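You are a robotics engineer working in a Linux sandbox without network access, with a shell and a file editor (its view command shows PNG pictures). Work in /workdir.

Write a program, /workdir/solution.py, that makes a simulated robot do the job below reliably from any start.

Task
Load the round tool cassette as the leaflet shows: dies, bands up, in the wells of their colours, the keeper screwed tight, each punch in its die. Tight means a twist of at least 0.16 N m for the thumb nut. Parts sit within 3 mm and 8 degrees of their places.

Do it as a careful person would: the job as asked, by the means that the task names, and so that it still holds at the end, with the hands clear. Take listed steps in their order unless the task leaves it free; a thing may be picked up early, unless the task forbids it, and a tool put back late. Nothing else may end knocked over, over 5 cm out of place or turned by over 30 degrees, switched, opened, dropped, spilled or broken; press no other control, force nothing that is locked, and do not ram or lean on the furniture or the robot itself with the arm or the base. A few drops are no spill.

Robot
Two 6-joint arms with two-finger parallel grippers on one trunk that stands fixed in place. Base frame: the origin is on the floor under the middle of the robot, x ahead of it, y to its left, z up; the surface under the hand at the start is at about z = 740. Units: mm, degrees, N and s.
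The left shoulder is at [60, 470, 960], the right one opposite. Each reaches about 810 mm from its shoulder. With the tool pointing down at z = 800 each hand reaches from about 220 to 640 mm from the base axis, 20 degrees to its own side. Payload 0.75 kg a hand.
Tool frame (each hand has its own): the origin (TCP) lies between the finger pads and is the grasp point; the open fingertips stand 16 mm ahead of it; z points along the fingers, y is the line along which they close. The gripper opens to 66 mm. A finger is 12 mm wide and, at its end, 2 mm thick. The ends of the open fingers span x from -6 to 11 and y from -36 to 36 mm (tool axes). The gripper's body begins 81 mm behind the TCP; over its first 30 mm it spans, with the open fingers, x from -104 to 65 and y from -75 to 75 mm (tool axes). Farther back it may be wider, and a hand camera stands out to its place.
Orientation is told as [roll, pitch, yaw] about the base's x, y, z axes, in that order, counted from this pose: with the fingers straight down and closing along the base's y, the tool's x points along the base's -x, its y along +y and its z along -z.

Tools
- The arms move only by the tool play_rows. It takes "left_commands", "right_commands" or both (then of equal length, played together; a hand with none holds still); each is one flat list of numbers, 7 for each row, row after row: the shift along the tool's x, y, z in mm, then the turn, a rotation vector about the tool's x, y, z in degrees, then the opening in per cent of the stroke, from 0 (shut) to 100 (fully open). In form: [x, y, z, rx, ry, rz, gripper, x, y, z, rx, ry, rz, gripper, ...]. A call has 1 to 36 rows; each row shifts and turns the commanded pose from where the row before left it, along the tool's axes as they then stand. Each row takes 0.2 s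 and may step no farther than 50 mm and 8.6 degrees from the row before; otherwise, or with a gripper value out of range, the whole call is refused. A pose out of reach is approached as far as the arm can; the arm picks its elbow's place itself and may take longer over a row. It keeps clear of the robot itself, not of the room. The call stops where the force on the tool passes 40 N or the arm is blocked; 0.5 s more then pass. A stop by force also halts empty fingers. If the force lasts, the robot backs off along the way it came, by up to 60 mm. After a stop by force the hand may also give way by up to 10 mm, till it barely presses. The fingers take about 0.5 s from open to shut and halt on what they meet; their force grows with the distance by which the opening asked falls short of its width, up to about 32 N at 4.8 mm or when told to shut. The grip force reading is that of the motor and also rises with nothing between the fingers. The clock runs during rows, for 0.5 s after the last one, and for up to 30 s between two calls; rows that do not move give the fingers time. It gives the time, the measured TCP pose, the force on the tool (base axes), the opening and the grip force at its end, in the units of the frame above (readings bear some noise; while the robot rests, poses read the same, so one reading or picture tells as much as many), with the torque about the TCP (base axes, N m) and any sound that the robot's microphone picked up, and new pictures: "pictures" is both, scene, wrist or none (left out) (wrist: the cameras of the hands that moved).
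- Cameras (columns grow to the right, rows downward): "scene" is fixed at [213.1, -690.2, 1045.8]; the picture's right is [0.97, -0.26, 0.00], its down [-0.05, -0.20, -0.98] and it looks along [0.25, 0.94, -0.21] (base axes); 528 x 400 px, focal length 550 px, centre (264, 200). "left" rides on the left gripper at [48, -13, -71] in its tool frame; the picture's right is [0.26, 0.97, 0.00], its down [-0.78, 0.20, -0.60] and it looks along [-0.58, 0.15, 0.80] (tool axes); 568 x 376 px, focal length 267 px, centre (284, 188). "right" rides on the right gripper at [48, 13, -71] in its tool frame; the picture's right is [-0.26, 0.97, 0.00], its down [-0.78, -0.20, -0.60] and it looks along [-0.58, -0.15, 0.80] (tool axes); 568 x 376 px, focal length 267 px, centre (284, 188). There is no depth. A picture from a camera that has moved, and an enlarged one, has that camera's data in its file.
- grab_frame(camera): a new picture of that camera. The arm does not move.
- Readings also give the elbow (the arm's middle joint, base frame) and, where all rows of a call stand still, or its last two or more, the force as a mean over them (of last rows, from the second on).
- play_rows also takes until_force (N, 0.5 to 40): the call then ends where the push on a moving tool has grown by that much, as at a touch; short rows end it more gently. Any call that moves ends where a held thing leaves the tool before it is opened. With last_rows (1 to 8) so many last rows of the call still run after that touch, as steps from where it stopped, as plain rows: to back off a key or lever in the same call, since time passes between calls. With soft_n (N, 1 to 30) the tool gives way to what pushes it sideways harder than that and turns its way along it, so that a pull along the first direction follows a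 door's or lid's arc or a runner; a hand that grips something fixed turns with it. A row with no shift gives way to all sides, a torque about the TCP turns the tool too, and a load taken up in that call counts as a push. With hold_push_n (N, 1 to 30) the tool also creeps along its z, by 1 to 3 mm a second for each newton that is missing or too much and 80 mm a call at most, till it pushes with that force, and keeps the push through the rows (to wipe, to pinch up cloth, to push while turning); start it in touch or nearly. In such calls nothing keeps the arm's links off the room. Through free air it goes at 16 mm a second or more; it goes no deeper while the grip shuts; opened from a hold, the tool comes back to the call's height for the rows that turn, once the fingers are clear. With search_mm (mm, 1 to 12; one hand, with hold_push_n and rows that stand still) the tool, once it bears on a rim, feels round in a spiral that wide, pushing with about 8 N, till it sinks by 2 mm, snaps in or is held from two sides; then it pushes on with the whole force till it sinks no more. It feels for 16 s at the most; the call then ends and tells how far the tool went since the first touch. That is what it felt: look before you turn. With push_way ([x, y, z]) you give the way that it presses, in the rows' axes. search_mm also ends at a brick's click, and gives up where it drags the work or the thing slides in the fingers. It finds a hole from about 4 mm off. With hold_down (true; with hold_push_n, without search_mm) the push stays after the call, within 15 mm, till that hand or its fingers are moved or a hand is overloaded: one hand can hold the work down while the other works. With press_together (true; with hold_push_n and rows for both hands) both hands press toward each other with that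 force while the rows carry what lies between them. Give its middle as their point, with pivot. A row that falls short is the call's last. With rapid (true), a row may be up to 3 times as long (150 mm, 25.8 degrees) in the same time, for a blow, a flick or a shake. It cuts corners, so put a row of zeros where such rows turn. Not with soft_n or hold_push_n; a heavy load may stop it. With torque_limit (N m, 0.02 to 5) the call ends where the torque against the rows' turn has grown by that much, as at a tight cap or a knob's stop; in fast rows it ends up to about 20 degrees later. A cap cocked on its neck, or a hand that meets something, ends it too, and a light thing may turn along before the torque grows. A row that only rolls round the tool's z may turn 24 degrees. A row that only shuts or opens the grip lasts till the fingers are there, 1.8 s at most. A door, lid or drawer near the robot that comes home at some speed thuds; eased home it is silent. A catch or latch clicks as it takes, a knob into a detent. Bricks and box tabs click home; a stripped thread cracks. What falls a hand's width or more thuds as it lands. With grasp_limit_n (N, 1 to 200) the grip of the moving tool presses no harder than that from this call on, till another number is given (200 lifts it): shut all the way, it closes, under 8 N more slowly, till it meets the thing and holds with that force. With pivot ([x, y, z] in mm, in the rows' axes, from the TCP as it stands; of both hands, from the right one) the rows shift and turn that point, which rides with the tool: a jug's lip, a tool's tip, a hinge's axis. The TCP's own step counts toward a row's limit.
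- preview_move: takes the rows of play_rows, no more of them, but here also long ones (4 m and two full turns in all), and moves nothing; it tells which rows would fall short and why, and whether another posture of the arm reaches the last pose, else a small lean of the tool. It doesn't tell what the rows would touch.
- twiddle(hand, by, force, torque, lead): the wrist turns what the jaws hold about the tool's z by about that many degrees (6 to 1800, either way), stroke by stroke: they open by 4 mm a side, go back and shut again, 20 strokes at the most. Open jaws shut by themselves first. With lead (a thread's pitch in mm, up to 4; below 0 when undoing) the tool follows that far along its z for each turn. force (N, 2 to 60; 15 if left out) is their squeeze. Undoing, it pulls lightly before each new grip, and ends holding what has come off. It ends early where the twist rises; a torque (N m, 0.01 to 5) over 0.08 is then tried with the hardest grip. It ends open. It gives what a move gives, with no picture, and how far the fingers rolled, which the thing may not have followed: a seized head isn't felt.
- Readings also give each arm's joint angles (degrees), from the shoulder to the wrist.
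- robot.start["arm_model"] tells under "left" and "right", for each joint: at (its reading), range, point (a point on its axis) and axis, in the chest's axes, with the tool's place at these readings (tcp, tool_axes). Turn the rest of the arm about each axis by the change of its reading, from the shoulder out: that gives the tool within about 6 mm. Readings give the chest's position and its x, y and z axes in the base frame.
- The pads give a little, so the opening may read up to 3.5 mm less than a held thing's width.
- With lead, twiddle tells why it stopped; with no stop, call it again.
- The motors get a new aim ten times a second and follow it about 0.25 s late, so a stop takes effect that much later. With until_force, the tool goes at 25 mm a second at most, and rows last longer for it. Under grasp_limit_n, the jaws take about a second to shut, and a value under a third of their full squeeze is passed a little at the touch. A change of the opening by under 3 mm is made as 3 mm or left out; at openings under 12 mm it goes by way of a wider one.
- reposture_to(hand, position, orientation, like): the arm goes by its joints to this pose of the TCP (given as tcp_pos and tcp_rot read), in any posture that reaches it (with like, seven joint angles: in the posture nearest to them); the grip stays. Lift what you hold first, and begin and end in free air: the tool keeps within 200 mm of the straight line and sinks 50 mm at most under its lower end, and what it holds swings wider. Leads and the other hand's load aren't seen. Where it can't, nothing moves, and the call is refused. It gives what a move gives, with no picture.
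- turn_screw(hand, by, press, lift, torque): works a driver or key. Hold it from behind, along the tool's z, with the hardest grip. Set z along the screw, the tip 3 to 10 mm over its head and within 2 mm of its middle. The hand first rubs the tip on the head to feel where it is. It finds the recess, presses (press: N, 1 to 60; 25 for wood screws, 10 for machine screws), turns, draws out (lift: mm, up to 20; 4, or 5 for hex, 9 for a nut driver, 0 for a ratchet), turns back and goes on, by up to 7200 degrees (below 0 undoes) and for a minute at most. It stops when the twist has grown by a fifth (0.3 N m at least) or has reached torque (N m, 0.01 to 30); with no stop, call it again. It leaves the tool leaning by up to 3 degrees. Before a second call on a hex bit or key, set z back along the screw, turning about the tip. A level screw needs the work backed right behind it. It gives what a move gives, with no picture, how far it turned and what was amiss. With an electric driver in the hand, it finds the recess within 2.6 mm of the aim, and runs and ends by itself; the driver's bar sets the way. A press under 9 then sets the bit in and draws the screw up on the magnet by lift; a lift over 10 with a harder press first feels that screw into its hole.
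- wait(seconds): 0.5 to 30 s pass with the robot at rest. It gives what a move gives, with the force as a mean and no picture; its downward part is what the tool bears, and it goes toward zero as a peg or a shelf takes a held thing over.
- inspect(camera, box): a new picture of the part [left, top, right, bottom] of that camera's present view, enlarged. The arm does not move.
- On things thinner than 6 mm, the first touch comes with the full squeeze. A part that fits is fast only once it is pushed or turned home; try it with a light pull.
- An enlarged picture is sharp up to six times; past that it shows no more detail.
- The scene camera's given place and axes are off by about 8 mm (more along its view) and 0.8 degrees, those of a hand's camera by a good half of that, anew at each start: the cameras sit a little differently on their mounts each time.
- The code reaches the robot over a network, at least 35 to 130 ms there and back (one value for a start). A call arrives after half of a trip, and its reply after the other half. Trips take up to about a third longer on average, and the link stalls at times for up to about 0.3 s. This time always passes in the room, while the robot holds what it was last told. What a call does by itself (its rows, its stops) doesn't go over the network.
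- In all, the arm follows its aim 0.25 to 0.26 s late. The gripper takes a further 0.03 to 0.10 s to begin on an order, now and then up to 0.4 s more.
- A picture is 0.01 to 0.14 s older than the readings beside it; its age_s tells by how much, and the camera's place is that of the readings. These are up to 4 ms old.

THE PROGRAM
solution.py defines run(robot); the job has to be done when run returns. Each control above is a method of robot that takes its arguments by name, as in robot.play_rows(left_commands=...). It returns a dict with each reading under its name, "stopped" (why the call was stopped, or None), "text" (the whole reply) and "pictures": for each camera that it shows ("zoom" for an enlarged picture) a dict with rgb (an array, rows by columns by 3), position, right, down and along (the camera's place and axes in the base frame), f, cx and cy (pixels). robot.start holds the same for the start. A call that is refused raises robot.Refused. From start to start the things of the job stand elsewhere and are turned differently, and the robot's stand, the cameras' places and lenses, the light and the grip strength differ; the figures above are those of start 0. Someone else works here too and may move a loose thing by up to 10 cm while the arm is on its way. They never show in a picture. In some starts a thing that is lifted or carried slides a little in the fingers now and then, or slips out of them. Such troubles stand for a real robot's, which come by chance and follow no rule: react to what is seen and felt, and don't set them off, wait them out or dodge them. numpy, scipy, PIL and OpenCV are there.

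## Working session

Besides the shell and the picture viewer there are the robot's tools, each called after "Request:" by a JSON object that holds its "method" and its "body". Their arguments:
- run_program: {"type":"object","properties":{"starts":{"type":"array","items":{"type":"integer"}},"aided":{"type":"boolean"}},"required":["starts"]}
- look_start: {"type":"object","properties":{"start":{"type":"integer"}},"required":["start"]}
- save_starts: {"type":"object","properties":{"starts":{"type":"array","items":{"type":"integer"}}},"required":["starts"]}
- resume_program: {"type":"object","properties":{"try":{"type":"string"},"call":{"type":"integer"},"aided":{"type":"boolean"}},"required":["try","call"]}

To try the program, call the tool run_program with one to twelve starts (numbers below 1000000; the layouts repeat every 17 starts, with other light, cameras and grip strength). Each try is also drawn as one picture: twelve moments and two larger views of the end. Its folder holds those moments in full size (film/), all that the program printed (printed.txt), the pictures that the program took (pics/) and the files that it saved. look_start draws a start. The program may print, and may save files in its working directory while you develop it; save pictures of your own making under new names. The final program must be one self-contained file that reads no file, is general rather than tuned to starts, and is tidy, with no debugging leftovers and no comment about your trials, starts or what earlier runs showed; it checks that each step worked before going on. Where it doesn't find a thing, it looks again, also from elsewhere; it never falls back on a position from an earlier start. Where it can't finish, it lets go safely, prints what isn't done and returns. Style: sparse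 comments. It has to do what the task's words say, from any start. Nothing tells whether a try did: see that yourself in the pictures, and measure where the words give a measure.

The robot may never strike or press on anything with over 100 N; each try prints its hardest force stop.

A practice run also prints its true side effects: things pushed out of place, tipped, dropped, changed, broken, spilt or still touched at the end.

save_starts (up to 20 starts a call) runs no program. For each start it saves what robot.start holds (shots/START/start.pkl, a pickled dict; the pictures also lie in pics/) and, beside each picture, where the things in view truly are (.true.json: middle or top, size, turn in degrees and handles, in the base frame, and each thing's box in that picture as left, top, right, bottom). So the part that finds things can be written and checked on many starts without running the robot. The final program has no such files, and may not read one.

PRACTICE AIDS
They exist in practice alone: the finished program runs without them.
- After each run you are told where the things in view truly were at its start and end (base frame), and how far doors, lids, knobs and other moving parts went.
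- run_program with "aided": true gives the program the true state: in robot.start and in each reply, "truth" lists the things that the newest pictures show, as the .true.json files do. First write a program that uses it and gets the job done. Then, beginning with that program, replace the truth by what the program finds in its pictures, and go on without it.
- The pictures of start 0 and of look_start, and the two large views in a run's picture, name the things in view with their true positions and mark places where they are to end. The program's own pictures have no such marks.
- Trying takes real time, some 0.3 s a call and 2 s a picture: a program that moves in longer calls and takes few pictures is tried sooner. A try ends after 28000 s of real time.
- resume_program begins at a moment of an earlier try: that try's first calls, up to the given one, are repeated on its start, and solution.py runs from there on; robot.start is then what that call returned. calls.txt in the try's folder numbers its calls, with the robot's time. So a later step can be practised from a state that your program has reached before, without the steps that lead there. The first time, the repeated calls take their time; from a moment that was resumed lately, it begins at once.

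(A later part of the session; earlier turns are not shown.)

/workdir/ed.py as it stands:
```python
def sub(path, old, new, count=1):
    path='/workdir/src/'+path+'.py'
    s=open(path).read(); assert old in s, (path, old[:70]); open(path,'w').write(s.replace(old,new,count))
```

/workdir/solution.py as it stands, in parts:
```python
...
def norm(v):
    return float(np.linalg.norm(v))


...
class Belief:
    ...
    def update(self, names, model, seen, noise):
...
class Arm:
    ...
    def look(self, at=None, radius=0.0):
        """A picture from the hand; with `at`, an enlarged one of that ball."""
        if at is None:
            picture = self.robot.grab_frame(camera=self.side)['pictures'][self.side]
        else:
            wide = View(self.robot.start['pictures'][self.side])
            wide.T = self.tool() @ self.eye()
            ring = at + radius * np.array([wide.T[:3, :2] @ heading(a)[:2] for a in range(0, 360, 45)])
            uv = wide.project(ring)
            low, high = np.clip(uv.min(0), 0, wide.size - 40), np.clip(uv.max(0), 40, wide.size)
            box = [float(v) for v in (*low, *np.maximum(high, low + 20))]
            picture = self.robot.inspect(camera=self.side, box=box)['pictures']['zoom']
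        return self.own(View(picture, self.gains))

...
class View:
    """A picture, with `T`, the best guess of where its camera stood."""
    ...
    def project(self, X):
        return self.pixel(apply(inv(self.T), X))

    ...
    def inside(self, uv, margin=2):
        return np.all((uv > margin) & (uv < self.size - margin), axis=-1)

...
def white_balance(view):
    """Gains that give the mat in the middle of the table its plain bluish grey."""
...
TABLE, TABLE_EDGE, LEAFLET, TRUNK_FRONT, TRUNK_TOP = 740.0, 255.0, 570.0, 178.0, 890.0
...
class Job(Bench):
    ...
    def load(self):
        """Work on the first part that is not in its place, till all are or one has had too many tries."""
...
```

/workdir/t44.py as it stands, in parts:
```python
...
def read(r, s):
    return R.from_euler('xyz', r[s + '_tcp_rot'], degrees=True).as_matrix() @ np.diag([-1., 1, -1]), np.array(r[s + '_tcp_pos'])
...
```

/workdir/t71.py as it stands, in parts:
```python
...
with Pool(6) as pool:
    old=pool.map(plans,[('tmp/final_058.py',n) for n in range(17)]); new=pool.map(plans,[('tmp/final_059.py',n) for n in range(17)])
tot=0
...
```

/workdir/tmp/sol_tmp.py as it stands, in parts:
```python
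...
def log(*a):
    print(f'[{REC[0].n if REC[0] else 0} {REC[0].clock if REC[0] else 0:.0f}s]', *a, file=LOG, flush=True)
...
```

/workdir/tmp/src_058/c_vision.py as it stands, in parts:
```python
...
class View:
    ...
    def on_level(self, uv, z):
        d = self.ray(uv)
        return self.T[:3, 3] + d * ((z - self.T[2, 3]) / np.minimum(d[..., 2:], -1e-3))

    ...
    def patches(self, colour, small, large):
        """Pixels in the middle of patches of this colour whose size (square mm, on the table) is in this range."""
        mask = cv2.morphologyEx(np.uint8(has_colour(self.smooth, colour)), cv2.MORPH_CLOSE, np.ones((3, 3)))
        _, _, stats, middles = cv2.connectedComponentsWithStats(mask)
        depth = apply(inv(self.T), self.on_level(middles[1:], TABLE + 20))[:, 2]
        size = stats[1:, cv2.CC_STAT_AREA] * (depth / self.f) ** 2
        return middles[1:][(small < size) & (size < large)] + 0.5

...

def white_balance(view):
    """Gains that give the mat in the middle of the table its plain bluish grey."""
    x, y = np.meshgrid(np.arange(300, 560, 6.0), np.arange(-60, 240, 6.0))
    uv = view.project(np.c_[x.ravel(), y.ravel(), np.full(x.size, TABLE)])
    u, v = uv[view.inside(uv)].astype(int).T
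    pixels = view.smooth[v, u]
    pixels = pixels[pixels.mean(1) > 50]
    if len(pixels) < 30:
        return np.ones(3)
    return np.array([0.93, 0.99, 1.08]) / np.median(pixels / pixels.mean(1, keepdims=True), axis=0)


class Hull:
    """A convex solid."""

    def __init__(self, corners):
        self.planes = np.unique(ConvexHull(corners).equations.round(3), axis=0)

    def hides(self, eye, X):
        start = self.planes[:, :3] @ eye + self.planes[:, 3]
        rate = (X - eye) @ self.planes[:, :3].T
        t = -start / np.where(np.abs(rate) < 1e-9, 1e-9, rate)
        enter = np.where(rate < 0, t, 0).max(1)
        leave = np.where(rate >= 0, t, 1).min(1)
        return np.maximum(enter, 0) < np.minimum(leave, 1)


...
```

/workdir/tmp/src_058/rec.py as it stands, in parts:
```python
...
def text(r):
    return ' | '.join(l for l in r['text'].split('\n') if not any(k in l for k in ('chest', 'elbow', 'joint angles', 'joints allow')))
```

View /workdir/tmp/n2038.png

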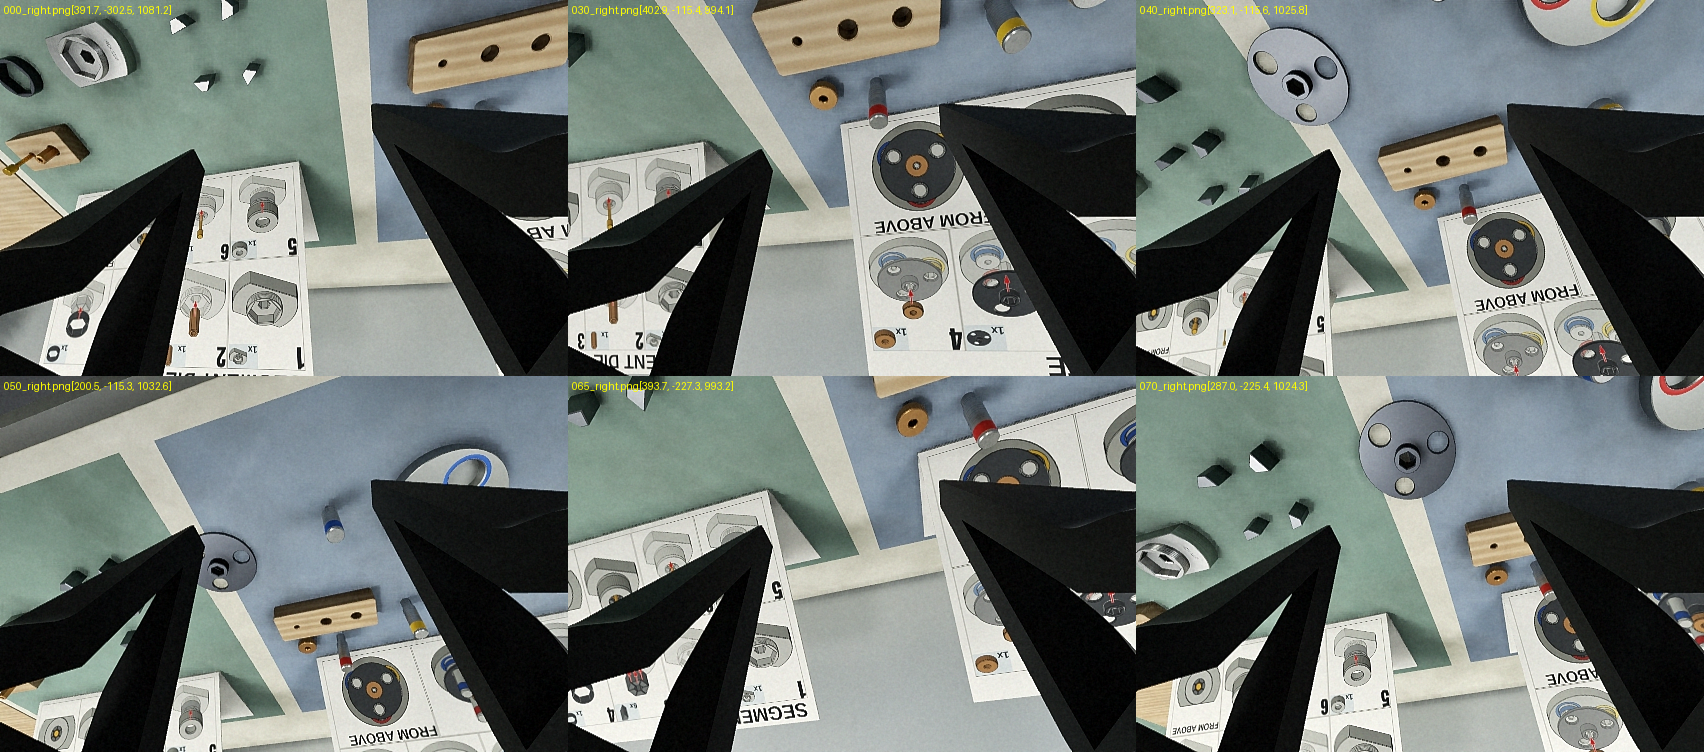

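```bash
cd /workdir && cat > t72.py <<'E'
import sys, glob, json, numpy as np
from PIL import Image
g={}; exec(open('solution.py').read(), g); globals().update(g)
np.set_printoptions(precision=2,suppress=True,linewidth=170)
def pic(f):
    j=json.load(open(f[:-4]+'.json')); j['rgb']=np.asarray(Image.open(f).convert('RGB')); return j
if __name__=='__main__':
    print(list(json.load(open('runs/059_start2038/pics/000_right.json'))))
    rows=[]
    for d in sorted(glob.glob('runs/0[3-5]*_start*')):
        for side in('left','right'):
            try: v=View(pic(f'{d}/pics/000_{side}.png'))
            except Exception as e: continue
            x, y = np.meshgrid(np.arange(300, 560, 6.0), np.arange(-60, 240, 6.0))
            uv = v.project(np.c_[x.ravel(), y.ravel(), np.full(x.size, TABLE)]); u, w = uv[v.inside(uv)].astype(int).T
            n=int((v.smooth[w,u].mean(1)>50).sum()); gn=white_balance(v)
            rows.append((abs(np.log(gn[0]/gn[2])),d[5:],side,n,gn))
    rows.sort(key=lambda r:-r[0]); print(len(rows))
    for r in rows[:8]: print(r[1:])
    print('fewest', sorted(r[3] for r in rows)[:25])
E
python3 t72.py; grep -n "gains" src/[a-h]*.py | cut -c1-170
```

```text
['position', 'right', 'down', 'along', 'f', 'cx', 'cy', 'age_s']
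286
('059_start2038', 'right', 130, array([0.81, 0.96, 1.31]))
('032_start133', 'left', 1902, array([0.87, 1.01, 1.14]))
('033_start203', 'left', 1794, array([0.9 , 0.99, 1.12]))
('059_start2032', 'right', 621, array([0.9, 1. , 1.1]))
('059_start2024', 'left', 1847, array([0.91, 0.98, 1.11]))
('043_start343', 'right', 1479, array([0.92, 0.98, 1.1 ]))
('056_start365', 'right', 456, array([0.92, 0.97, 1.11]))
('032_start113', 'left', 1957, array([1.12, 0.97, 0.94]))
fewest [0, 0, 0, 130, 205, 222, 312, 362, 445, 447, 456, 471, 534, 534, 544, 552, 559, 560, 585, 591, 594, 621, 625, 634, 634]
src/b_arm.py:137:        self.gains = white_balance(View(start['pictures'][side]))
src/b_arm.py:268:        """The torque against the wrist's roll, the joint's own friction included."""
src/b_arm.py:287:        return self.own(View(picture, self.gains))
src/c_vision.py:19:    def __init__(self, picture, gains=(1, 1, 1)):
src/c_vision.py:20:        self.rgb = np.asarray(picture['rgb'], np.float32) * np.float32(gains)
src/f_bench.py:57:        wide = arm.own(View(self.robot.start['pictures'][arm.side], arm.gains)), fingers_shape(arm.gap)
src/g_plan.py:3:# a grip is told by its slant against the part's axis and its yaw about that axis
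```

```bash
cd /workdir && python3 - <<'E'
from ed import sub
import re
s=open('src/c_vision.py').read()
i=s.index('def white_balance'); j=s.index('class Hull')
s=s[:i]+'''class WhiteBalance:
    """Gains that give the mat in the middle of the table its plain bluish grey, from all that was seen of it."""

    GREY = np.array([0.93, 0.99, 1.08])

    def __init__(self):
        self.seen, self.gains = np.zeros((0, 3)), np.ones(3)

    def learn(self, picture):
        view = View(picture)
        x, y = np.meshgrid(np.arange(300, 560, 6.0), np.arange(-60, 240, 6.0))
        uv = view.project(np.c_[x.ravel(), y.ravel(), np.full(x.size, TABLE)])
        u, v = uv[view.inside(uv)].astype(int).T
        pixels = view.smooth[v, u]
        pixels = pixels[pixels.mean(1) > 50]
        hues = pixels / pixels.mean(1, keepdims=True)
        self.seen = np.vstack([self.seen, hues[np.abs(hues - self.GREY).max(1) < 0.2]])
        if len(self.seen) >= 300:
            self.gains = self.GREY / np.median(self.seen, axis=0)


'''+s[j:]
open('src/c_vision.py','w').write(s)
sub('b_arm', "        self.gains = white_balance(View(start['pictures'][side]))\n", "        self.balance = WhiteBalance()\n        self.balance.learn(start['pictures'][side])\n")
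sub('b_arm', "            picture = self.robot.grab_frame(camera=self.side)['pictures'][self.side]\n", "            picture = self.robot.grab_frame(camera=self.side)['pictures'][self.side]\n            self.balance.learn(picture)\n")
sub('b_arm', "View(picture, self.gains)", "View(picture, self.balance.gains)")
sub('f_bench', "arm.side], arm.gains))", "arm.side], arm.balance.gains))")
E
python3 final.py && grep -n "\.gains\|white_balance" solution.py | cut -c1-150; cat > t73.py <<'E'
from t72 import *
old={}; exec(open('tmp/final_059.py').read(), old)
rows=[]
for d in sorted(glob.glob('runs/0[45]*_start*')):
    for side in('left','right'):
        fs=sorted(glob.glob(f'{d}/pics/*_{side}.png'))[:5]
        if len(fs)<3: continue
        b=WhiteBalance(); seq=[]
        for f in fs: b.learn(pic(f)); seq.append((b.gains,len(b.seen)))
        o=old['white_balance'](old['View'](pic(fs[0])))
        rows.append((np.abs(seq[1][0]-seq[-1][0]).max(),np.abs(o-seq[-1][0]).max(),d[5:],side,o,seq[1],seq[-1]))
print(len(rows))
print('first survey picture vs settled:'); [print(*r[2:]) for r in sorted(rows,key=lambda r:-r[0])[:4]]
print('old vs settled:'); [print(*r[2:]) for r in sorted(rows,key=lambda r:-r[1])[:5]]
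b=WhiteBalance(); o=old['white_balance'](old['View'](pic('runs/059_start2038/pics/000_right.png')))
for n in('000','030','040','050','065'):
    p=pic(f'runs/059_start2038/pics/{n}_right.png'); b.learn(p)
    for name,gn in(('old',o),('new',b.gains)):
        v=View(p,gn); near=lambda c,s,at:min([round(norm(v.on_level(q,at[2])-at)) for q in v.patches(c,*s)],default=None)
        print(n,name,gn,'nut cue off',near('brass',(60,1400),np.array([577,-178,753.])),'blue cue off',near('blue',(8,600),np.array([344,-99,792.])),'n blue',len(v.patches('blue',8,600)))
E
time python3 t73.py
```

```text
1999 lines; longest 132
379:        return self.own(View(picture, self.balance.gains))
496:        self.seen, self.gains = np.zeros((0, 3)), np.ones(3)
508:            self.gains = self.GREY / np.median(self.seen, axis=0)
1026:        wide = arm.own(View(self.robot.start['pictures'][arm.side], arm.balance.gains)), fingers_shape(arm.gap)
156
first survey picture vs settled:
059_start2038 right [0.81 0.96 1.31] (array([1., 1., 1.]), 255) (array([1.03, 0.98, 0.99]), 1585)
043_start355 right [1.   0.97 1.02] (array([1.01, 0.98, 1.02]), 328) (array([1.  , 0.97, 1.02]), 1645)
043_start345 right [0.99 0.98 1.03] (array([0.99, 0.98, 1.03]), 1191) (array([0.99, 0.98, 1.03]), 1951)
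059_start2025 right [1.03 0.98 0.99] (array([1.04, 0.98, 0.98]), 1319) (array([1.04, 0.98, 0.98]), 2640)
old vs settled:
059_start2038 right [0.81 0.96 1.31] (array([1., 1., 1.]), 255) (array([1.03, 0.98, 0.99]), 1585)
040_start337 left [1. 1. 1.] (array([0.95, 0.97, 1.07]), 1306) (array([0.95, 0.97, 1.08]), 3368)
049_start2003 left [1. 1. 1.] (array([1.  , 0.98, 1.02]), 1362) (array([1.  , 0.98, 1.02]), 3240)
043_start346 left [1.01 0.99 1.  ] (array([1.  , 0.99, 1.02]), 1558) (array([1.  , 0.99, 1.02]), 2961)
057_start347 right [0.93 0.98 1.09] (array([0.94, 0.98, 1.08]), 1271) (array([0.94, 0.98, 1.08]), 2532)
000 old [0.81 0.96 1.31] nut cue off 112 blue cue off 521 n blue 8
000 new [1. 1. 1.] nut cue off 72 blue cue off None n blue 0
030 old [0.81 0.96 1.31] nut cue off 96 blue cue off 240 n blue 24
030 new [1. 1. 1.] nut cue off 35 blue cue off 255 n blue 1
040 old [0.81 0.96 1.31] nut cue off 104 blue cue off 86 n blue 20
040 new [1.03 0.98 0.99] nut cue off 45 blue cue off 244 n blue 1
050 old [0.81 0.96 1.31] nut cue off 80 blue cue off 83 n blue 12
050 new [1.03 0.98 0.99] nut cue off 56 blue cue off 32 n blue 5
065 old [0.81 0.96 1.31] nut cue off 21 blue cue off 344 n blue 17
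065 new [1.03 0.98 0.99] nut cue off 22 blue cue off 266 n blue 2
real	0m14.607s
user	0m12.461s
sys	0m1.822s
```

```bash
cd /workdir && cp solution.py tmp/final_060.py && python3 -m py_compile solution.py && rm -rf __pycache__; grep -cE "\blog\(|\btell\(|\bdump\(|save_state|truth|open\(|pickle" solution.py
```

```text
0
```

Request:
{"method": "run_program", "body": {"starts": [2038,2040,2041,2042,2043,2044,2045,2046,2047,2048,2050,2055]}}

```text
start 2038: the program ran to its end; ended at 563 s after 363 calls; force stops 0; side effects: none; picture: runs/060_start2038/film.png
truly, at the start (base frame, mm): cassette base middle [370.0, 24.0, 769.0], turned 180.0 degrees; red upsetting die middle [290.0, 220.0, 753.0], turned -17.0 degrees; red upsetting punch middle [580.0, -121.0, 771.0], turned 52.0 degrees; yellow hexagon die middle [516.0, 46.0, 753.0], turned -30.0 degrees; yellow hexagon punch middle [525.0, -16.0, 771.0], turned 1.0 degrees; blue piercing die middle [516.0, 284.0, 753.0], turned -103.0 degrees; blue piercing punch middle [344.0, -99.0, 771.0], turned 70.0 degrees; keeper disc middle [383.0, -251.0, 748.0], turned 128.0 degrees; thumb nut middle [577.0, -178.0, 748.0], turned -46.0 degrees; carbide segment middle [475.0, -387.0, 754.0], turned 40.0 degrees; carbide segment middle [410.0, -387.0, 754.0], turned -110.0 degrees; carbide segment middle [345.0, -387.0, 754.0], turned 110.0 degrees; carbide segment middle [475.0, -445.0, 754.0], turned 175.0 degrees; carbide segment middle [410.0, -445.0, 754.0], turned 10.0 degrees; carbide segment middle [345.0, -445.0, 754.0], turned -10.0 degrees; punch stand middle [510.0, -135.0, 752.0], turned -90.0 degrees
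truly, at the end (base frame, mm): cassette base middle [365.0, 15.0, 769.0], turned 171.0 degrees; red upsetting die middle [361.0, -17.0, 759.0], turned -29.0 degrees; red upsetting punch middle [361.0, -17.0, 787.0], turned 54.0 degrees; yellow hexagon die middle [396.0, 28.0, 759.0], turned -99.0 degrees; yellow hexagon punch middle [396.0, 28.0, 787.0], turned -39.0 degrees; blue piercing die middle [340.0, 36.0, 759.0], turned -99.0 degrees; blue piercing punch middle [340.0, 36.0, 787.0], turned 138.0 degrees; keeper disc middle [365.0, 15.0, 780.0], turned 171.0 degrees; thumb nut middle [365.0, 15.0, 797.0], turned -129.0 degrees; carbide segment middle [345.0, -445.0, 754.0], turned -10.0 degrees; carbide segment middle [345.0, -387.0, 754.0], turned 110.0 degrees; carbide segment middle [410.0, -445.0, 754.0], turned 10.0 degrees; carbide segment middle [410.0, -387.0, 754.0], turned -110.0 degrees; flanged casing middle [415.0, -570.0, 757.0], turned -90.0 degrees; carbide segment middle [475.0, -445.0, 754.0], turned 175.0 degrees; carbide segment middle [475.0, -387.0, 754.0], turned 40.0 degrees
The wrist reads a twist of 0.31 N m at the nut.
The cassette is loaded.

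start 2040: the program ran to its end; ended at 726 s after 480 calls; force stops 0; side effects: none; picture: runs/060_start2040/film.png
truly, at the start (base frame, mm): cassette base middle [383.0, 162.0, 769.0], turned -79.0 degrees; red upsetting die middle [601.0, 350.0, 753.0], turned -82.0 degrees; red upsetting punch middle [398.0, 34.0, 771.0], turned -154.0 degrees; yellow hexagon die middle [434.0, 295.0, 753.0], turned 125.0 degrees; yellow hexagon punch middle [566.0, 153.0, 771.0], turned -117.0 degrees; blue piercing die middle [502.0, 150.0, 753.0], turned -172.0 degrees; blue piercing punch middle [493.0, -163.0, 771.0], turned 17.0 degrees; keeper disc middle [352.0, -77.0, 748.0], turned -176.0 degrees; thumb nut middle [580.0, -153.0, 748.0], turned 156.0 degrees; carbide segment middle [345.0, -287.0, 754.0], turned 110.0 degrees; punch stand middle [510.0, -35.0, 752.0], turned -90.0 degrees; carbide segment middle [410.0, -287.0, 754.0], turned -110.0 degrees; carbide segment middle [345.0, -345.0, 754.0], turned -10.0 degrees; carbide segment middle [475.0, -287.0, 754.0], turned 40.0 degrees; carbide segment middle [410.0, -345.0, 754.0], turned 10.0 degrees
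truly, at the end (base frame, mm): cassette base middle [380.0, 164.0, 769.0], turned -80.0 degrees; red upsetting die middle [413.0, 169.0, 759.0], turned -69.0 degrees; red upsetting punch middle [413.0, 169.0, 787.0], turned -129.0 degrees; yellow hexagon die middle [359.0, 189.0, 759.0], turned 131.0 degrees; yellow hexagon punch middle [359.0, 189.0, 787.0], turned -107.0 degrees; blue piercing die middle [369.0, 133.0, 759.0], turned 150.0 degrees; blue piercing punch middle [369.0, 133.0, 787.0], turned 71.0 degrees; keeper disc middle [380.0, 164.0, 780.0], turned 160.0 degrees; thumb nut middle [380.0, 164.0, 797.0], turned -17.0 degrees; carbide segment middle [345.0, -345.0, 754.0], turned -10.0 degrees; flanged casing middle [415.0, -470.0, 757.0], turned -90.0 degrees; carbide segment middle [345.0, -287.0, 754.0], turned 110.0 degrees; carbide segment middle [410.0, -345.0, 754.0], turned 10.0 degrees; carbide segment middle [410.0, -287.0, 754.0], turned -110.0 degrees; clamp ring middle [415.0, -595.0, 748.0], turned -70.0 degrees; carbide segment middle [475.0, -345.0, 754.0], turned 175.0 degrees
the red die is not where it was
right hand: stopped in row 5 (right hand): the held thing left the tool; the commanded pose is now the measured one
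The wrist reads a twist of 0.31 N m at the nut.
The cassette is loaded.

start 2041: the program ran to its end; ended at 601 s after 394 calls; force stops 0; side effects: none; picture: runs/060_start2041/film.png
truly, at the start (base frame, mm): cassette base middle [362.0, 151.0, 769.0], turned -62.0 degrees; red upsetting die middle [466.0, 304.0, 753.0], turned -140.0 degrees; red upsetting punch middle [452.0, -100.0, 771.0], turned 144.0 degrees; yellow hexagon die middle [441.0, -35.0, 753.0], turned 95.0 degrees; yellow hexagon punch middle [535.0, 178.0, 771.0], turned -87.0 degrees; blue piercing die middle [370.0, 398.0, 753.0], turned 166.0 degrees; blue piercing punch middle [529.0, 111.0, 771.0], turned 139.0 degrees; keeper disc middle [318.0, -23.0, 748.0], turned -80.0 degrees; thumb nut middle [302.0, -129.0, 748.0], turned -54.0 degrees; punch stand middle [510.0, -35.0, 752.0], turned -90.0 degrees; carbide segment middle [345.0, -287.0, 754.0], turned 110.0 degrees; carbide segment middle [410.0, -287.0, 754.0], turned -110.0 degrees; carbide segment middle [475.0, -287.0, 754.0], turned 40.0 degrees; leaflet middle [695.0, 188.0, 873.0], turned -92.0 degrees; carbide segment middle [345.0, -345.0, 754.0], turned -10.0 degrees; carbide segment middle [410.0, -345.0, 754.0], turned 10.0 degrees
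truly, at the end (base frame, mm): cassette base middle [362.0, 152.0, 769.0], turned -63.0 degrees; red upsetting die middle [391.0, 167.0, 759.0], turned -153.0 degrees; red upsetting punch middle [391.0, 167.0, 787.0], turned -135.0 degrees; yellow hexagon die middle [335.0, 169.0, 759.0], turned 147.0 degrees; yellow hexagon punch middle [335.0, 169.0, 787.0], turned -93.0 degrees; blue piercing die middle [361.0, 119.0, 759.0], turned 116.0 degrees; blue piercing punch middle [361.0, 119.0, 787.0], turned 127.0 degrees; keeper disc middle [362.0, 152.0, 780.0], turned -62.0 degrees; thumb nut middle [362.0, 152.0, 797.0], turned -27.0 degrees; carbide segment middle [345.0, -345.0, 754.0], turned -10.0 degrees; flanged casing middle [415.0, -470.0, 757.0], turned -90.0 degrees; carbide segment middle [345.0, -287.0, 754.0], turned 110.0 degrees; carbide segment middle [410.0, -345.0, 754.0], turned 10.0 degrees; carbide segment middle [410.0, -287.0, 754.0], turned -110.0 degrees; clamp ring middle [415.0, -595.0, 748.0], turned -70.0 degrees; carbide segment middle [475.0, -345.0, 754.0], turned 175.0 degrees
the red die is not where it was
left hand: stopped in row 5 (left hand): the held thing left the tool; the commanded pose is now the measured one
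The wrist reads a twist of 0.31 N m at the nut.
The cassette is loaded.

start 2042: the program ran to its end; ended at 416 s after 270 calls; force stops 0; side effects: none; picture: runs/060_start2042/film.png
truly, at the start (base frame, mm): cassette base middle [433.0, 126.0, 769.0], turned -88.0 degrees; red upsetting die middle [314.0, 355.0, 753.0], turned -156.0 degrees; red upsetting punch middle [528.0, 73.0, 771.0], turned 80.0 degrees; yellow hexagon die middle [341.0, 248.0, 753.0], turned -161.0 degrees; yellow hexagon punch middle [280.0, -133.0, 771.0], turned -111.0 degrees; blue piercing die middle [402.0, 300.0, 753.0], turned 161.0 degrees; blue piercing punch middle [380.0, -129.0, 771.0], turned -80.0 degrees; keeper disc middle [379.0, -26.0, 748.0], turned -86.0 degrees; thumb nut middle [482.0, 248.0, 748.0], turned 150.0 degrees; punch stand middle [510.0, -35.0, 752.0], turned -90.0 degrees; carbide segment middle [345.0, -287.0, 754.0], turned 110.0 degrees; carbide segment middle [410.0, -287.0, 754.0], turned -110.0 degrees; carbide segment middle [345.0, -345.0, 754.0], turned -10.0 degrees; carbide segment middle [475.0, -287.0, 754.0], turned 40.0 degrees; carbide segment middle [410.0, -345.0, 754.0], turned 10.0 degrees
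truly, at the end (base frame, mm): cassette base middle [433.0, 127.0, 769.0], turned -89.0 degrees; red upsetting punch middle [466.0, 127.0, 787.0], turned 86.0 degrees; yellow hexagon die middle [416.0, 155.0, 759.0], turned -178.0 degrees; yellow hexagon punch middle [417.0, 155.0, 787.0], turned -57.0 degrees; blue piercing die middle [417.0, 98.0, 759.0], turned 94.0 degrees; blue piercing punch middle [417.0, 98.0, 787.0], turned 4.0 degrees; keeper disc middle [433.0, 127.0, 780.0], turned -89.0 degrees; thumb nut middle [433.0, 127.0, 797.0], turned 158.0 degrees; carbide segment middle [345.0, -345.0, 754.0], turned -10.0 degrees; flanged casing middle [415.0, -470.0, 757.0], turned -90.0 degrees; carbide segment middle [410.0, -345.0, 754.0], turned 10.0 degrees; carbide segment middle [345.0, -287.0, 754.0], turned 110.0 degrees; carbide segment middle [410.0, -287.0, 754.0], turned -110.0 degrees; clamp ring middle [415.0, -595.0, 748.0], turned -70.0 degrees; carbide segment middle [475.0, -345.0, 754.0], turned 175.0 degrees; carbide segment middle [475.0, -287.0, 754.0], turned 40.0 degrees
The wrist reads a twist of 0.37 N m at the nut.
The cassette is loaded.

start 2043: the program ran to its end; ended at 642 s after 409 calls; force stops 0; side effects: none; picture: runs/060_start2043/film.png
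truly, at the start (base frame, mm): cassette base middle [484.0, 333.0, 769.0], turned 0.0 degrees; red upsetting die middle [301.0, 233.0, 753.0], turned -171.0 degrees; red upsetting punch middle [505.0, -184.0, 771.0], turned 100.0 degrees; yellow hexagon die middle [336.0, 141.0, 753.0], turned 47.0 degrees; yellow hexagon punch middle [426.0, 191.0, 771.0], turned -128.0 degrees; blue piercing die middle [486.0, 127.0, 753.0], turned -72.0 degrees; blue piercing punch middle [422.0, -117.0, 771.0], turned -150.0 degrees; keeper disc middle [452.0, 5.0, 748.0], turned -75.0 degrees; thumb nut middle [559.0, 148.0, 748.0], turned 147.0 degrees; punch stand middle [560.0, -35.0, 752.0], turned -90.0 degrees; carbide segment middle [395.0, -287.0, 754.0], turned 110.0 degrees; carbide segment middle [460.0, -287.0, 754.0], turned -110.0 degrees; carbide segment middle [525.0, -287.0, 754.0], turned 40.0 degrees; carbide segment middle [395.0, -345.0, 754.0], turned -10.0 degrees; carbide segment middle [460.0, -345.0, 754.0], turned 10.0 degrees; leaflet middle [774.0, 67.0, 873.0], turned -86.0 degrees
truly, at the end (base frame, mm): cassette base middle [483.0, 334.0, 769.0], turned -2.0 degrees; red upsetting die middle [485.0, 367.0, 759.0], turned 157.0 degrees; red upsetting punch middle [485.0, 367.0, 787.0], turned 117.0 degrees; yellow hexagon die middle [454.0, 319.0, 759.0], turned 88.0 degrees; yellow hexagon punch middle [454.0, 319.0, 787.0], turned -93.0 degrees; blue piercing die middle [511.0, 316.0, 759.0], turned -89.0 degrees; blue piercing punch middle [512.0, 316.0, 787.0], turned -106.0 degrees; keeper disc middle [483.0, 334.0, 780.0], turned -2.0 degrees; thumb nut middle [483.0, 334.0, 797.0], turned -47.0 degrees; carbide segment middle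 [395.0, -345.0, 754.0], turned -10.0 degrees; carbide segment middle [395.0, -287.0, 754.0], turned 110.0 degrees; flanged casing middle [465.0, -470.0, 757.0], turned -90.0 degrees; carbide segment middle [460.0, -345.0, 754.0], turned 10.0 degrees; carbide segment middle [460.0, -287.0, 754.0], turned -110.0 degrees; clamp ring middle [465.0, -595.0, 748.0], turned -70.0 degrees; carbide segment middle [525.0, -345.0, 754.0], turned 175.0 degrees
left hand: stopped in row 5 (left hand): the held thing left the tool; the commanded pose is now the measured one
The wrist reads a twist of 0.33 N m at the nut.
The cassette is loaded.

start 2044: the program ran to its end; ended at 597 s after 384 calls; force stops 0; side effects: none; picture: runs/060_start2044/film.png
truly, at the start (base frame, mm): cassette base middle [401.0, 104.0, 769.0], turned -89.0 degrees; red upsetting die middle [529.0, 75.0, 753.0], turned -174.0 degrees; red upsetting punch middle [448.0, -16.0, 771.0], turned 141.0 degrees; yellow hexagon die middle [283.0, 75.0, 753.0], turned 157.0 degrees; yellow hexagon punch middle [518.0, -137.0, 771.0], turned 41.0 degrees; blue piercing die middle [479.0, 358.0, 753.0], turned 135.0 degrees; blue piercing punch middle [548.0, 247.0, 771.0], turned 57.0 degrees; keeper disc middle [356.0, -49.0, 748.0], turned 87.0 degrees; thumb nut middle [334.0, 247.0, 748.0], turned 169.0 degrees; punch stand middle [510.0, -35.0, 752.0], turned -90.0 degrees; carbide segment middle [345.0, -287.0, 754.0], turned 110.0 degrees; carbide segment middle [410.0, -287.0, 754.0], turned -110.0 degrees; carbide segment middle [345.0, -345.0, 754.0], turned -10.0 degrees; carbide segment middle [410.0, -345.0, 754.0], turned 10.0 degrees; carbide segment middle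 [475.0, -345.0, 754.0], turned 175.0 degrees; leaflet middle [729.0, 129.0, 873.0], turned -87.0 degrees
truly, at the end (base frame, mm): cassette base middle [401.0, 104.0, 769.0], turned -90.0 degrees; red upsetting die middle [434.0, 104.0, 759.0], turned -136.0 degrees; red upsetting punch middle [434.0, 104.0, 787.0], turned 165.0 degrees; yellow hexagon die middle [385.0, 133.0, 759.0], turned 180.0 degrees; yellow hexagon punch middle [385.0, 132.0, 787.0], turned 60.0 degrees; blue piercing die middle [385.0, 75.0, 759.0], turned 72.0 degrees; blue piercing punch middle [385.0, 75.0, 787.0], turned 97.0 degrees; keeper disc middle [401.0, 104.0, 780.0], turned 150.0 degrees; thumb nut middle [401.0, 104.0, 797.0], turned 158.0 degrees; carbide segment middle [345.0, -345.0, 754.0], turned -10.0 degrees; flanged casing middle [415.0, -470.0, 757.0], turned -90.0 degrees; carbide segment middle [410.0, -345.0, 754.0], turned 10.0 degrees; carbide segment middle [345.0, -287.0, 754.0], turned 110.0 degrees; clamp ring middle [415.0, -595.0, 748.0], turned -70.0 degrees; carbide segment middle [475.0, -345.0, 754.0], turned 175.0 degrees; carbide segment middle [475.0, -287.0, 754.0], turned 40.0 degrees
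The wrist reads a twist of 0.32 N m at the nut.
left hand: stopped in row 5 (left hand): the held thing left the tool; the commanded pose is now the measured one
left hand: stopped in row 6 (left hand): the held thing left the tool; the commanded pose is now the measured one
The cassette is loaded.

start 2045: the program ran to its end; ended at 602 s after 380 calls; force stops 0; side effects: none; picture: runs/060_start2045/film.png
truly, at the start (base frame, mm): cassette base middle [490.0, 58.0, 769.0], turned -91.0 degrees; red upsetting die middle [403.0, 274.0, 753.0], turned -59.0 degrees; red upsetting punch middle [535.0, -35.0, 771.0], turned 68.0 degrees; yellow hexagon die middle [547.0, 220.0, 753.0], turned 98.0 degrees; yellow hexagon punch middle [635.0, -66.0, 749.0], turned 135.0 degrees; blue piercing die middle [321.0, 139.0, 753.0], turned -144.0 degrees; blue piercing punch middle [527.0, 151.0, 771.0], turned -65.0 degrees; keeper disc middle [366.0, -212.0, 748.0], turned 141.0 degrees; thumb nut middle [333.0, 24.0, 748.0], turned 5.0 degrees; carbide segment middle [395.0, -387.0, 754.0], turned 110.0 degrees; punch stand middle [601.0, -167.0, 752.0], turned -75.0 degrees; carbide segment middle [395.0, -445.0, 754.0], turned -10.0 degrees; carbide segment middle [525.0, -387.0, 754.0], turned 40.0 degrees
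truly, at the end (base frame, mm): cassette base middle [465.0, 83.0, 769.0], turned -92.0 degrees; red upsetting die middle [498.0, 82.0, 759.0], turned -5.0 degrees; red upsetting punch middle [498.0, 82.0, 787.0], turned 100.0 degrees; yellow hexagon die middle [449.0, 112.0, 759.0], turned 118.0 degrees; yellow hexagon punch middle [449.0, 112.0, 787.0], turned 178.0 degrees; blue piercing die middle [447.0, 55.0, 759.0], turned -165.0 degrees; blue piercing punch middle [447.0, 55.0, 787.0], turned -104.0 degrees; keeper disc middle [465.0, 83.0, 780.0], turned 149.0 degrees; thumb nut middle [465.0, 83.0, 797.0], turned -17.0 degrees; carbide segment middle [395.0, -445.0, 754.0], turned -10.0 degrees; carbide segment middle [395.0, -387.0, 754.0], turned 110.0 degrees; carbide segment middle [460.0, -445.0, 754.0], turned 10.0 degrees; carbide segment middle [460.0, -387.0, 754.0], turned -110.0 degrees; flanged casing middle [465.0, -570.0, 757.0], turned -90.0 degrees; carbide segment middle [525.0, -445.0, 754.0], turned 175.0 degrees; carbide segment middle [525.0, -387.0, 754.0], turned 40.0 degrees
The wrist reads a twist of 0.34 N m at the nut.
The cassette is loaded.

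start 2046: the program ran to its end; ended at 461 s after 296 calls; force stops 0; side effects: none; picture: runs/060_start2046/film.png
truly, at the start (base frame, mm): cassette base middle [475.0, 77.0, 769.0], turned -89.0 degrees; red upsetting die middle [576.0, 152.0, 753.0], turned -85.0 degrees; red upsetting punch middle [553.0, 214.0, 771.0], turned -132.0 degrees; yellow hexagon die middle [293.0, 303.0, 753.0], turned -5.0 degrees; yellow hexagon punch middle [405.0, 181.0, 771.0], turned -20.0 degrees; blue piercing die middle [576.0, 73.0, 753.0], turned -169.0 degrees; blue piercing punch middle [446.0, -205.0, 771.0], turned 115.0 degrees; keeper disc middle [405.0, -76.0, 748.0], turned -89.0 degrees; thumb nut middle [320.0, 15.0, 748.0], turned 143.0 degrees; carbide segment middle [395.0, -337.0, 754.0], turned 110.0 degrees; punch stand middle [560.0, -85.0, 752.0], turned -90.0 degrees; carbide segment middle [460.0, -337.0, 754.0], turned -110.0 degrees; carbide segment middle [395.0, -395.0, 754.0], turned -10.0 degrees; carbide segment middle [525.0, -337.0, 754.0], turned 40.0 degrees; carbide segment middle [460.0, -395.0, 754.0], turned 10.0 degrees; carbide segment middle [525.0, -395.0, 754.0], turned 175.0 degrees
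truly, at the end (base frame, mm): cassette base middle [471.0, 81.0, 769.0], turned -94.0 degrees; red upsetting die middle [504.0, 79.0, 759.0], turned -56.0 degrees; red upsetting punch middle [504.0, 79.0, 787.0], turned -113.0 degrees; yellow hexagon die middle [456.0, 110.0, 759.0], turned -4.0 degrees; yellow hexagon punch middle [457.0, 110.0, 787.0], turned -65.0 degrees; blue piercing die middle [453.0, 54.0, 759.0], turned -125.0 degrees; blue piercing punch middle [453.0, 54.0, 787.0], turned 176.0 degrees; keeper disc middle [471.0, 81.0, 780.0], turned -93.0 degrees; thumb nut middle [471.0, 81.0, 797.0], turned -177.0 degrees; carbide segment middle [395.0, -395.0, 754.0], turned -10.0 degrees; carbide segment middle [395.0, -337.0, 754.0], turned 110.0 degrees; carbide segment middle [460.0, -395.0, 754.0], turned 10.0 degrees; flanged casing middle [465.0, -520.0, 757.0], turned -90.0 degrees; carbide segment middle [460.0, -337.0, 754.0], turned -110.0 degrees; carbide segment middle [525.0, -395.0, 754.0], turned 175.0 degrees; carbide segment middle [525.0, -337.0, 754.0], turned 40.0 degrees
The wrist reads a twist of 0.32 N m at the nut.
The cassette is loaded.

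start 2047: the program ran to its end; ended at 406 s after 256 calls; force stops 0; side effects: none; picture: runs/060_start2047/film.png
truly, at the start (base frame, mm): cassette base middle [378.0, 126.0, 769.0], turned -100.0 degrees; red upsetting die middle [317.0, 356.0, 753.0], turned -41.0 degrees; red upsetting punch middle [529.0, 167.0, 771.0], turned 178.0 degrees; yellow hexagon die middle [396.0, 297.0, 753.0], turned -2.0 degrees; yellow hexagon punch middle [531.0, 113.0, 771.0], turned -125.0 degrees; blue piercing die middle [503.0, 328.0, 753.0], turned -164.0 degrees; blue piercing punch middle [257.0, -130.0, 771.0], turned -76.0 degrees; keeper disc middle [392.0, -38.0, 748.0], turned -1.0 degrees; thumb nut middle [286.0, -7.0, 748.0], turned -115.0 degrees; punch stand middle [510.0, -35.0, 752.0], turned -90.0 degrees; carbide segment middle [345.0, -287.0, 754.0], turned 110.0 degrees; carbide segment middle [410.0, -287.0, 754.0], turned -110.0 degrees; carbide segment middle [345.0, -345.0, 754.0], turned -10.0 degrees; carbide segment middle [475.0, -287.0, 754.0], turned 40.0 degrees; carbide segment middle [410.0, -345.0, 754.0], turned 10.0 degrees
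truly, at the end (base frame, mm): cassette base middle [375.0, 128.0, 769.0], turned -102.0 degrees; red upsetting die middle [407.0, 121.0, 759.0], turned -60.0 degrees; red upsetting punch middle [407.0, 121.0, 787.0], turned -162.0 degrees; yellow hexagon die middle [365.0, 159.0, 759.0], turned -12.0 degrees; yellow hexagon punch middle [365.0, 159.0, 787.0], turned -129.0 degrees; blue piercing die middle [353.0, 104.0, 759.0], turned 148.0 degrees; blue piercing punch middle [353.0, 104.0, 787.0], turned -155.0 degrees; keeper disc middle [375.0, 128.0, 780.0], turned 18.0 degrees; thumb nut middle [375.0, 128.0, 797.0], turned -101.0 degrees; carbide segment middle [345.0, -345.0, 754.0], turned -10.0 degrees; flanged casing middle [415.0, -470.0, 757.0], turned -90.0 degrees; carbide segment middle [410.0, -345.0, 754.0], turned 10.0 degrees; carbide segment middle [345.0, -287.0, 754.0], turned 110.0 degrees; carbide segment middle [410.0, -287.0, 754.0], turned -110.0 degrees; clamp ring middle [415.0, -595.0, 748.0], turned -70.0 degrees; carbide segment middle [475.0, -345.0, 754.0], turned 175.0 degrees
The wrist reads a twist of 0.32 N m at the nut.
The cassette is loaded.

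start 2048: the program ran to its end; ended at 515 s after 326 calls; force stops 0; side effects: none; picture: runs/060_start2048/film.png
truly, at the start (base frame, mm): cassette base middle [383.0, 29.0, 769.0], turned 94.0 degrees; red upsetting die middle [511.0, 175.0, 753.0], turned -127.0 degrees; red upsetting punch middle [423.0, 154.0, 771.0], turned 45.0 degrees; yellow hexagon die middle [519.0, 271.0, 753.0], turned 125.0 degrees; yellow hexagon punch middle [587.0, -174.0, 771.0], turned -79.0 degrees; blue piercing die middle [349.0, 282.0, 753.0], turned 101.0 degrees; blue piercing punch middle [595.0, -216.0, 771.0], turned -73.0 degrees; keeper disc middle [353.0, -140.0, 748.0], turned -177.0 degrees; thumb nut middle [257.0, -57.0, 748.0], turned -54.0 degrees; carbide segment middle [345.0, -337.0, 754.0], turned 110.0 degrees; punch stand middle [510.0, -85.0, 752.0], turned -90.0 degrees; carbide segment middle [410.0, -337.0, 754.0], turned -110.0 degrees; carbide segment middle [475.0, -337.0, 754.0], turned 40.0 degrees; carbide segment middle [345.0, -395.0, 754.0], turned -10.0 degrees; carbide segment middle [410.0, -395.0, 754.0], turned 10.0 degrees
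truly, at the end (base frame, mm): cassette base middle [380.0, 33.0, 769.0], turned 91.0 degrees; red upsetting die middle [347.0, 33.0, 759.0], turned -95.0 degrees; red upsetting punch middle [347.0, 33.0, 787.0], turned 64.0 degrees; yellow hexagon die middle [397.0, 5.0, 759.0], turned 121.0 degrees; yellow hexagon punch middle [397.0, 5.0, 787.0], turned -59.0 degrees; blue piercing die middle [396.0, 62.0, 759.0], turned 33.0 degrees; blue piercing punch middle [396.0, 62.0, 787.0], turned -73.0 degrees; keeper disc middle [380.0, 33.0, 780.0], turned -150.0 degrees; thumb nut middle [380.0, 33.0, 797.0], turned -63.0 degrees; carbide segment middle [345.0, -395.0, 754.0], turned -10.0 degrees; carbide segment middle [345.0, -337.0, 754.0], turned 110.0 degrees; carbide segment middle [410.0, -395.0, 754.0], turned 10.0 degrees; flanged casing middle [415.0, -520.0, 757.0], turned -90.0 degrees; carbide segment middle [475.0, -395.0, 754.0], turned 175.0 degrees; carbide segment middle [475.0, -337.0, 754.0], turned 40.0 degrees; clamp ring middle [415.0, -645.0, 748.0], turned -70.0 degrees
The wrist reads a twist of 0.32 N m at the nut.
The cassette is loaded.

start 2050: the program ran to its end; ended at 516 s after 318 calls; force stops 0; side effects: none; picture: runs/060_start2050/film.png
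truly, at the start (base frame, mm): cassette base middle [349.0, 143.0, 769.0], turned -10.0 degrees; red upsetting die middle [416.0, 282.0, 753.0], turned -108.0 degrees; red upsetting punch middle [583.0, 161.0, 771.0], turned 6.0 degrees; yellow hexagon die middle [499.0, 262.0, 753.0], turned 17.0 degrees; yellow hexagon punch middle [646.0, 128.0, 771.0], turned 156.0 degrees; blue piercing die middle [520.0, 109.0, 753.0], turned 134.0 degrees; blue piercing punch middle [455.0, 63.0, 771.0], turned 49.0 degrees; keeper disc middle [349.0, -121.0, 748.0], turned 104.0 degrees; thumb nut middle [456.0, -18.0, 748.0], turned -76.0 degrees; punch stand middle [560.0, -35.0, 752.0], turned -90.0 degrees; carbide segment middle [395.0, -287.0, 754.0], turned 110.0 degrees; carbide segment middle [460.0, -287.0, 754.0], turned -110.0 degrees
truly, at the end (base frame, mm): cassette base middle [348.0, 143.0, 769.0], turned -11.0 degrees; red upsetting punch middle [355.0, 175.0, 787.0], turned -15.0 degrees; yellow hexagon die middle [317.0, 132.0, 759.0], turned 79.0 degrees; yellow hexagon punch middle [317.0, 132.0, 787.0], turned 19.0 degrees; blue piercing die middle [373.0, 121.0, 759.0], turned 132.0 degrees; blue piercing punch middle [373.0, 121.0, 787.0], turned 47.0 degrees; keeper disc middle [348.0, 143.0, 780.0], turned 110.0 degrees; thumb nut middle [348.0, 143.0, 797.0], turned -52.0 degrees; carbide segment middle [395.0, -345.0, 754.0], turned -10.0 degrees; carbide segment middle [395.0, -287.0, 754.0], turned 110.0 degrees; flanged casing middle [465.0, -470.0, 757.0], turned -90.0 degrees; carbide segment middle [460.0, -345.0, 754.0], turned 10.0 degrees; carbide segment middle [460.0, -287.0, 754.0], turned -110.0 degrees; clamp ring middle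 [465.0, -595.0, 748.0], turned -70.0 degrees; carbide segment middle [525.0, -345.0, 754.0], turned 175.0 degrees
The wrist reads a twist of 0.32 N m at the nut.
The cassette is loaded.

start 2055: the program ran to its end; ended at 541 s after 354 calls; force stops 0; side effects: none; picture: runs/060_start2055/film.png
truly, at the start (base frame, mm): cassette base middle [370.0, 24.0, 769.0], turned 180.0 degrees; red upsetting die middle [290.0, 220.0, 753.0], turned -17.0 degrees; red upsetting punch middle [580.0, -121.0, 771.0], turned 52.0 degrees; yellow hexagon die middle [516.0, 46.0, 753.0], turned -30.0 degrees; yellow hexagon punch middle [525.0, -16.0, 771.0], turned 1.0 degrees; blue piercing die middle [516.0, 284.0, 753.0], turned -103.0 degrees; blue piercing punch middle [344.0, -99.0, 771.0], turned 70.0 degrees; keeper disc middle [383.0, -251.0, 748.0], turned 128.0 degrees; thumb nut middle [577.0, -178.0, 748.0], turned -46.0 degrees; punch stand middle [510.0, -135.0, 752.0], turned -90.0 degrees; carbide segment middle [345.0, -387.0, 754.0], turned 110.0 degrees; carbide segment middle [410.0, -387.0, 754.0], turned -110.0 degrees; carbide segment middle [475.0, -387.0, 754.0], turned 40.0 degrees; carbide segment middle [345.0, -445.0, 754.0], turned -10.0 degrees; carbide segment middle [410.0, -445.0, 754.0], turned 10.0 degrees; carbide segment middle [475.0, -445.0, 754.0], turned 175.0 degrees
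truly, at the end (base frame, mm): cassette base middle [368.0, 20.0, 769.0], turned 178.0 degrees; red upsetting die middle [367.0, -12.0, 759.0], turned -32.0 degrees; red upsetting punch middle [367.0, -12.0, 787.0], turned 60.0 degrees; yellow hexagon die middle [397.0, 36.0, 759.0], turned -92.0 degrees; yellow hexagon punch middle [397.0, 36.0, 787.0], turned -32.0 degrees; blue piercing die middle [341.0, 38.0, 759.0], turned -91.0 degrees; blue piercing punch middle [341.0, 38.0, 787.0], turned 134.0 degrees; keeper disc middle [369.0, 21.0, 780.0], turned 178.0 degrees; thumb nut middle [368.0, 20.0, 797.0], turned 125.0 degrees; carbide segment middle [345.0, -445.0, 754.0], turned -10.0 degrees; carbide segment middle [345.0, -387.0, 754.0], turned 110.0 degrees; carbide segment middle [410.0, -445.0, 754.0], turned 10.0 degrees; carbide segment middle [410.0, -387.0, 754.0], turned -110.0 degrees; flanged casing middle [415.0, -570.0, 757.0], turned -90.0 degrees; carbide segment middle [475.0, -445.0, 754.0], turned 175.0 degrees; carbide segment middle [475.0, -387.0, 754.0], turned 40.0 degrees
The wrist reads a twist of 0.31 N m at the nut.
The cassette is loaded.
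```

```bash
cd /workdir && cmp solution.py tmp/final_060.py && echo same; python3 - <<'E'
from PIL import Image, ImageDraw
import glob,os
out=Image.new('RGB',(4*400,2*290))
for r,s in enumerate((2042,2050)):
    fs=sorted(glob.glob(f'runs/060_start{s}/pics/*_zoom.png'),key=lambda f:int(os.path.basename(f).split('_')[0]))
    for k,f in enumerate((fs[-9],fs[-1])):
        im=Image.open(f).convert('RGB'); im.thumbnail((400,290)); ImageDraw.Draw(im).text((4,4),f'{s} '+os.path.basename(f),fill=(255,255,0)); out.paste(im,(k*400,r*290))
for r,s in enumerate((2040,2041)):
    fs=sorted(glob.glob(f'runs/060_start{s}/film/*.png'))
    for k,f in enumerate((fs[0],fs[2])):
        im=Image.open(f).convert('RGB').crop((60,130,500,400)); im.thumbnail((400,290)); ImageDraw.Draw(im).text((4,4),f'{s} '+os.path.basename(f),fill=(255,255,0)); out.paste(im,(800+k*400,r*290))
out.save('tmp/n060.png')
E
```

```text
same
```

View /workdir/tmp/n060.png

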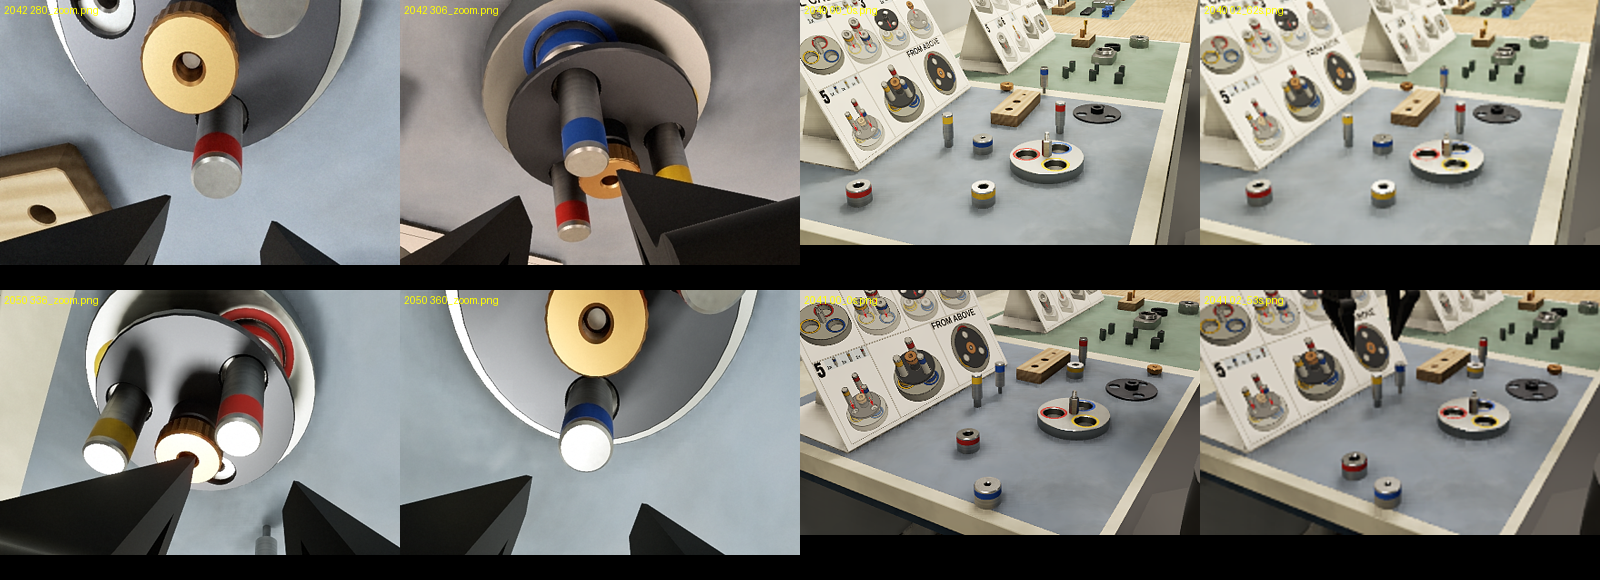

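```bash
cd /workdir && python3 - <<'E'
from PIL import Image
import glob
fs=sorted(glob.glob('runs/060_start2042/film/*.png'))
out=Image.new('RGB',(4*400,290))
for k,f in enumerate(fs[3:7]):
    out.paste(Image.open(f).convert('RGB').crop((200,170,420,330)).resize((400,290),Image.LANCZOS),(k*400,0))
out.save('tmp/n2042.png')
E
python3 -m py_compile solution.py && rm -rf __pycache__; cmp solution.py runs/060_start2055/solution.py && echo "final = tested"; grep -nE "#.*(start|trial|run |tried|earlier)|truth|open\(|pickle|imwrite|\.save\(" solution.py; grep -c "print(" solution.py; grep -c "left the tool" runs/060_start*/printed.txt | grep -v ":0"
```

```text
final = tested
3
runs/060_start2040/printed.txt:1
runs/060_start2041/printed.txt:1
runs/060_start2043/printed.txt:1
runs/060_start2044/printed.txt:2
```

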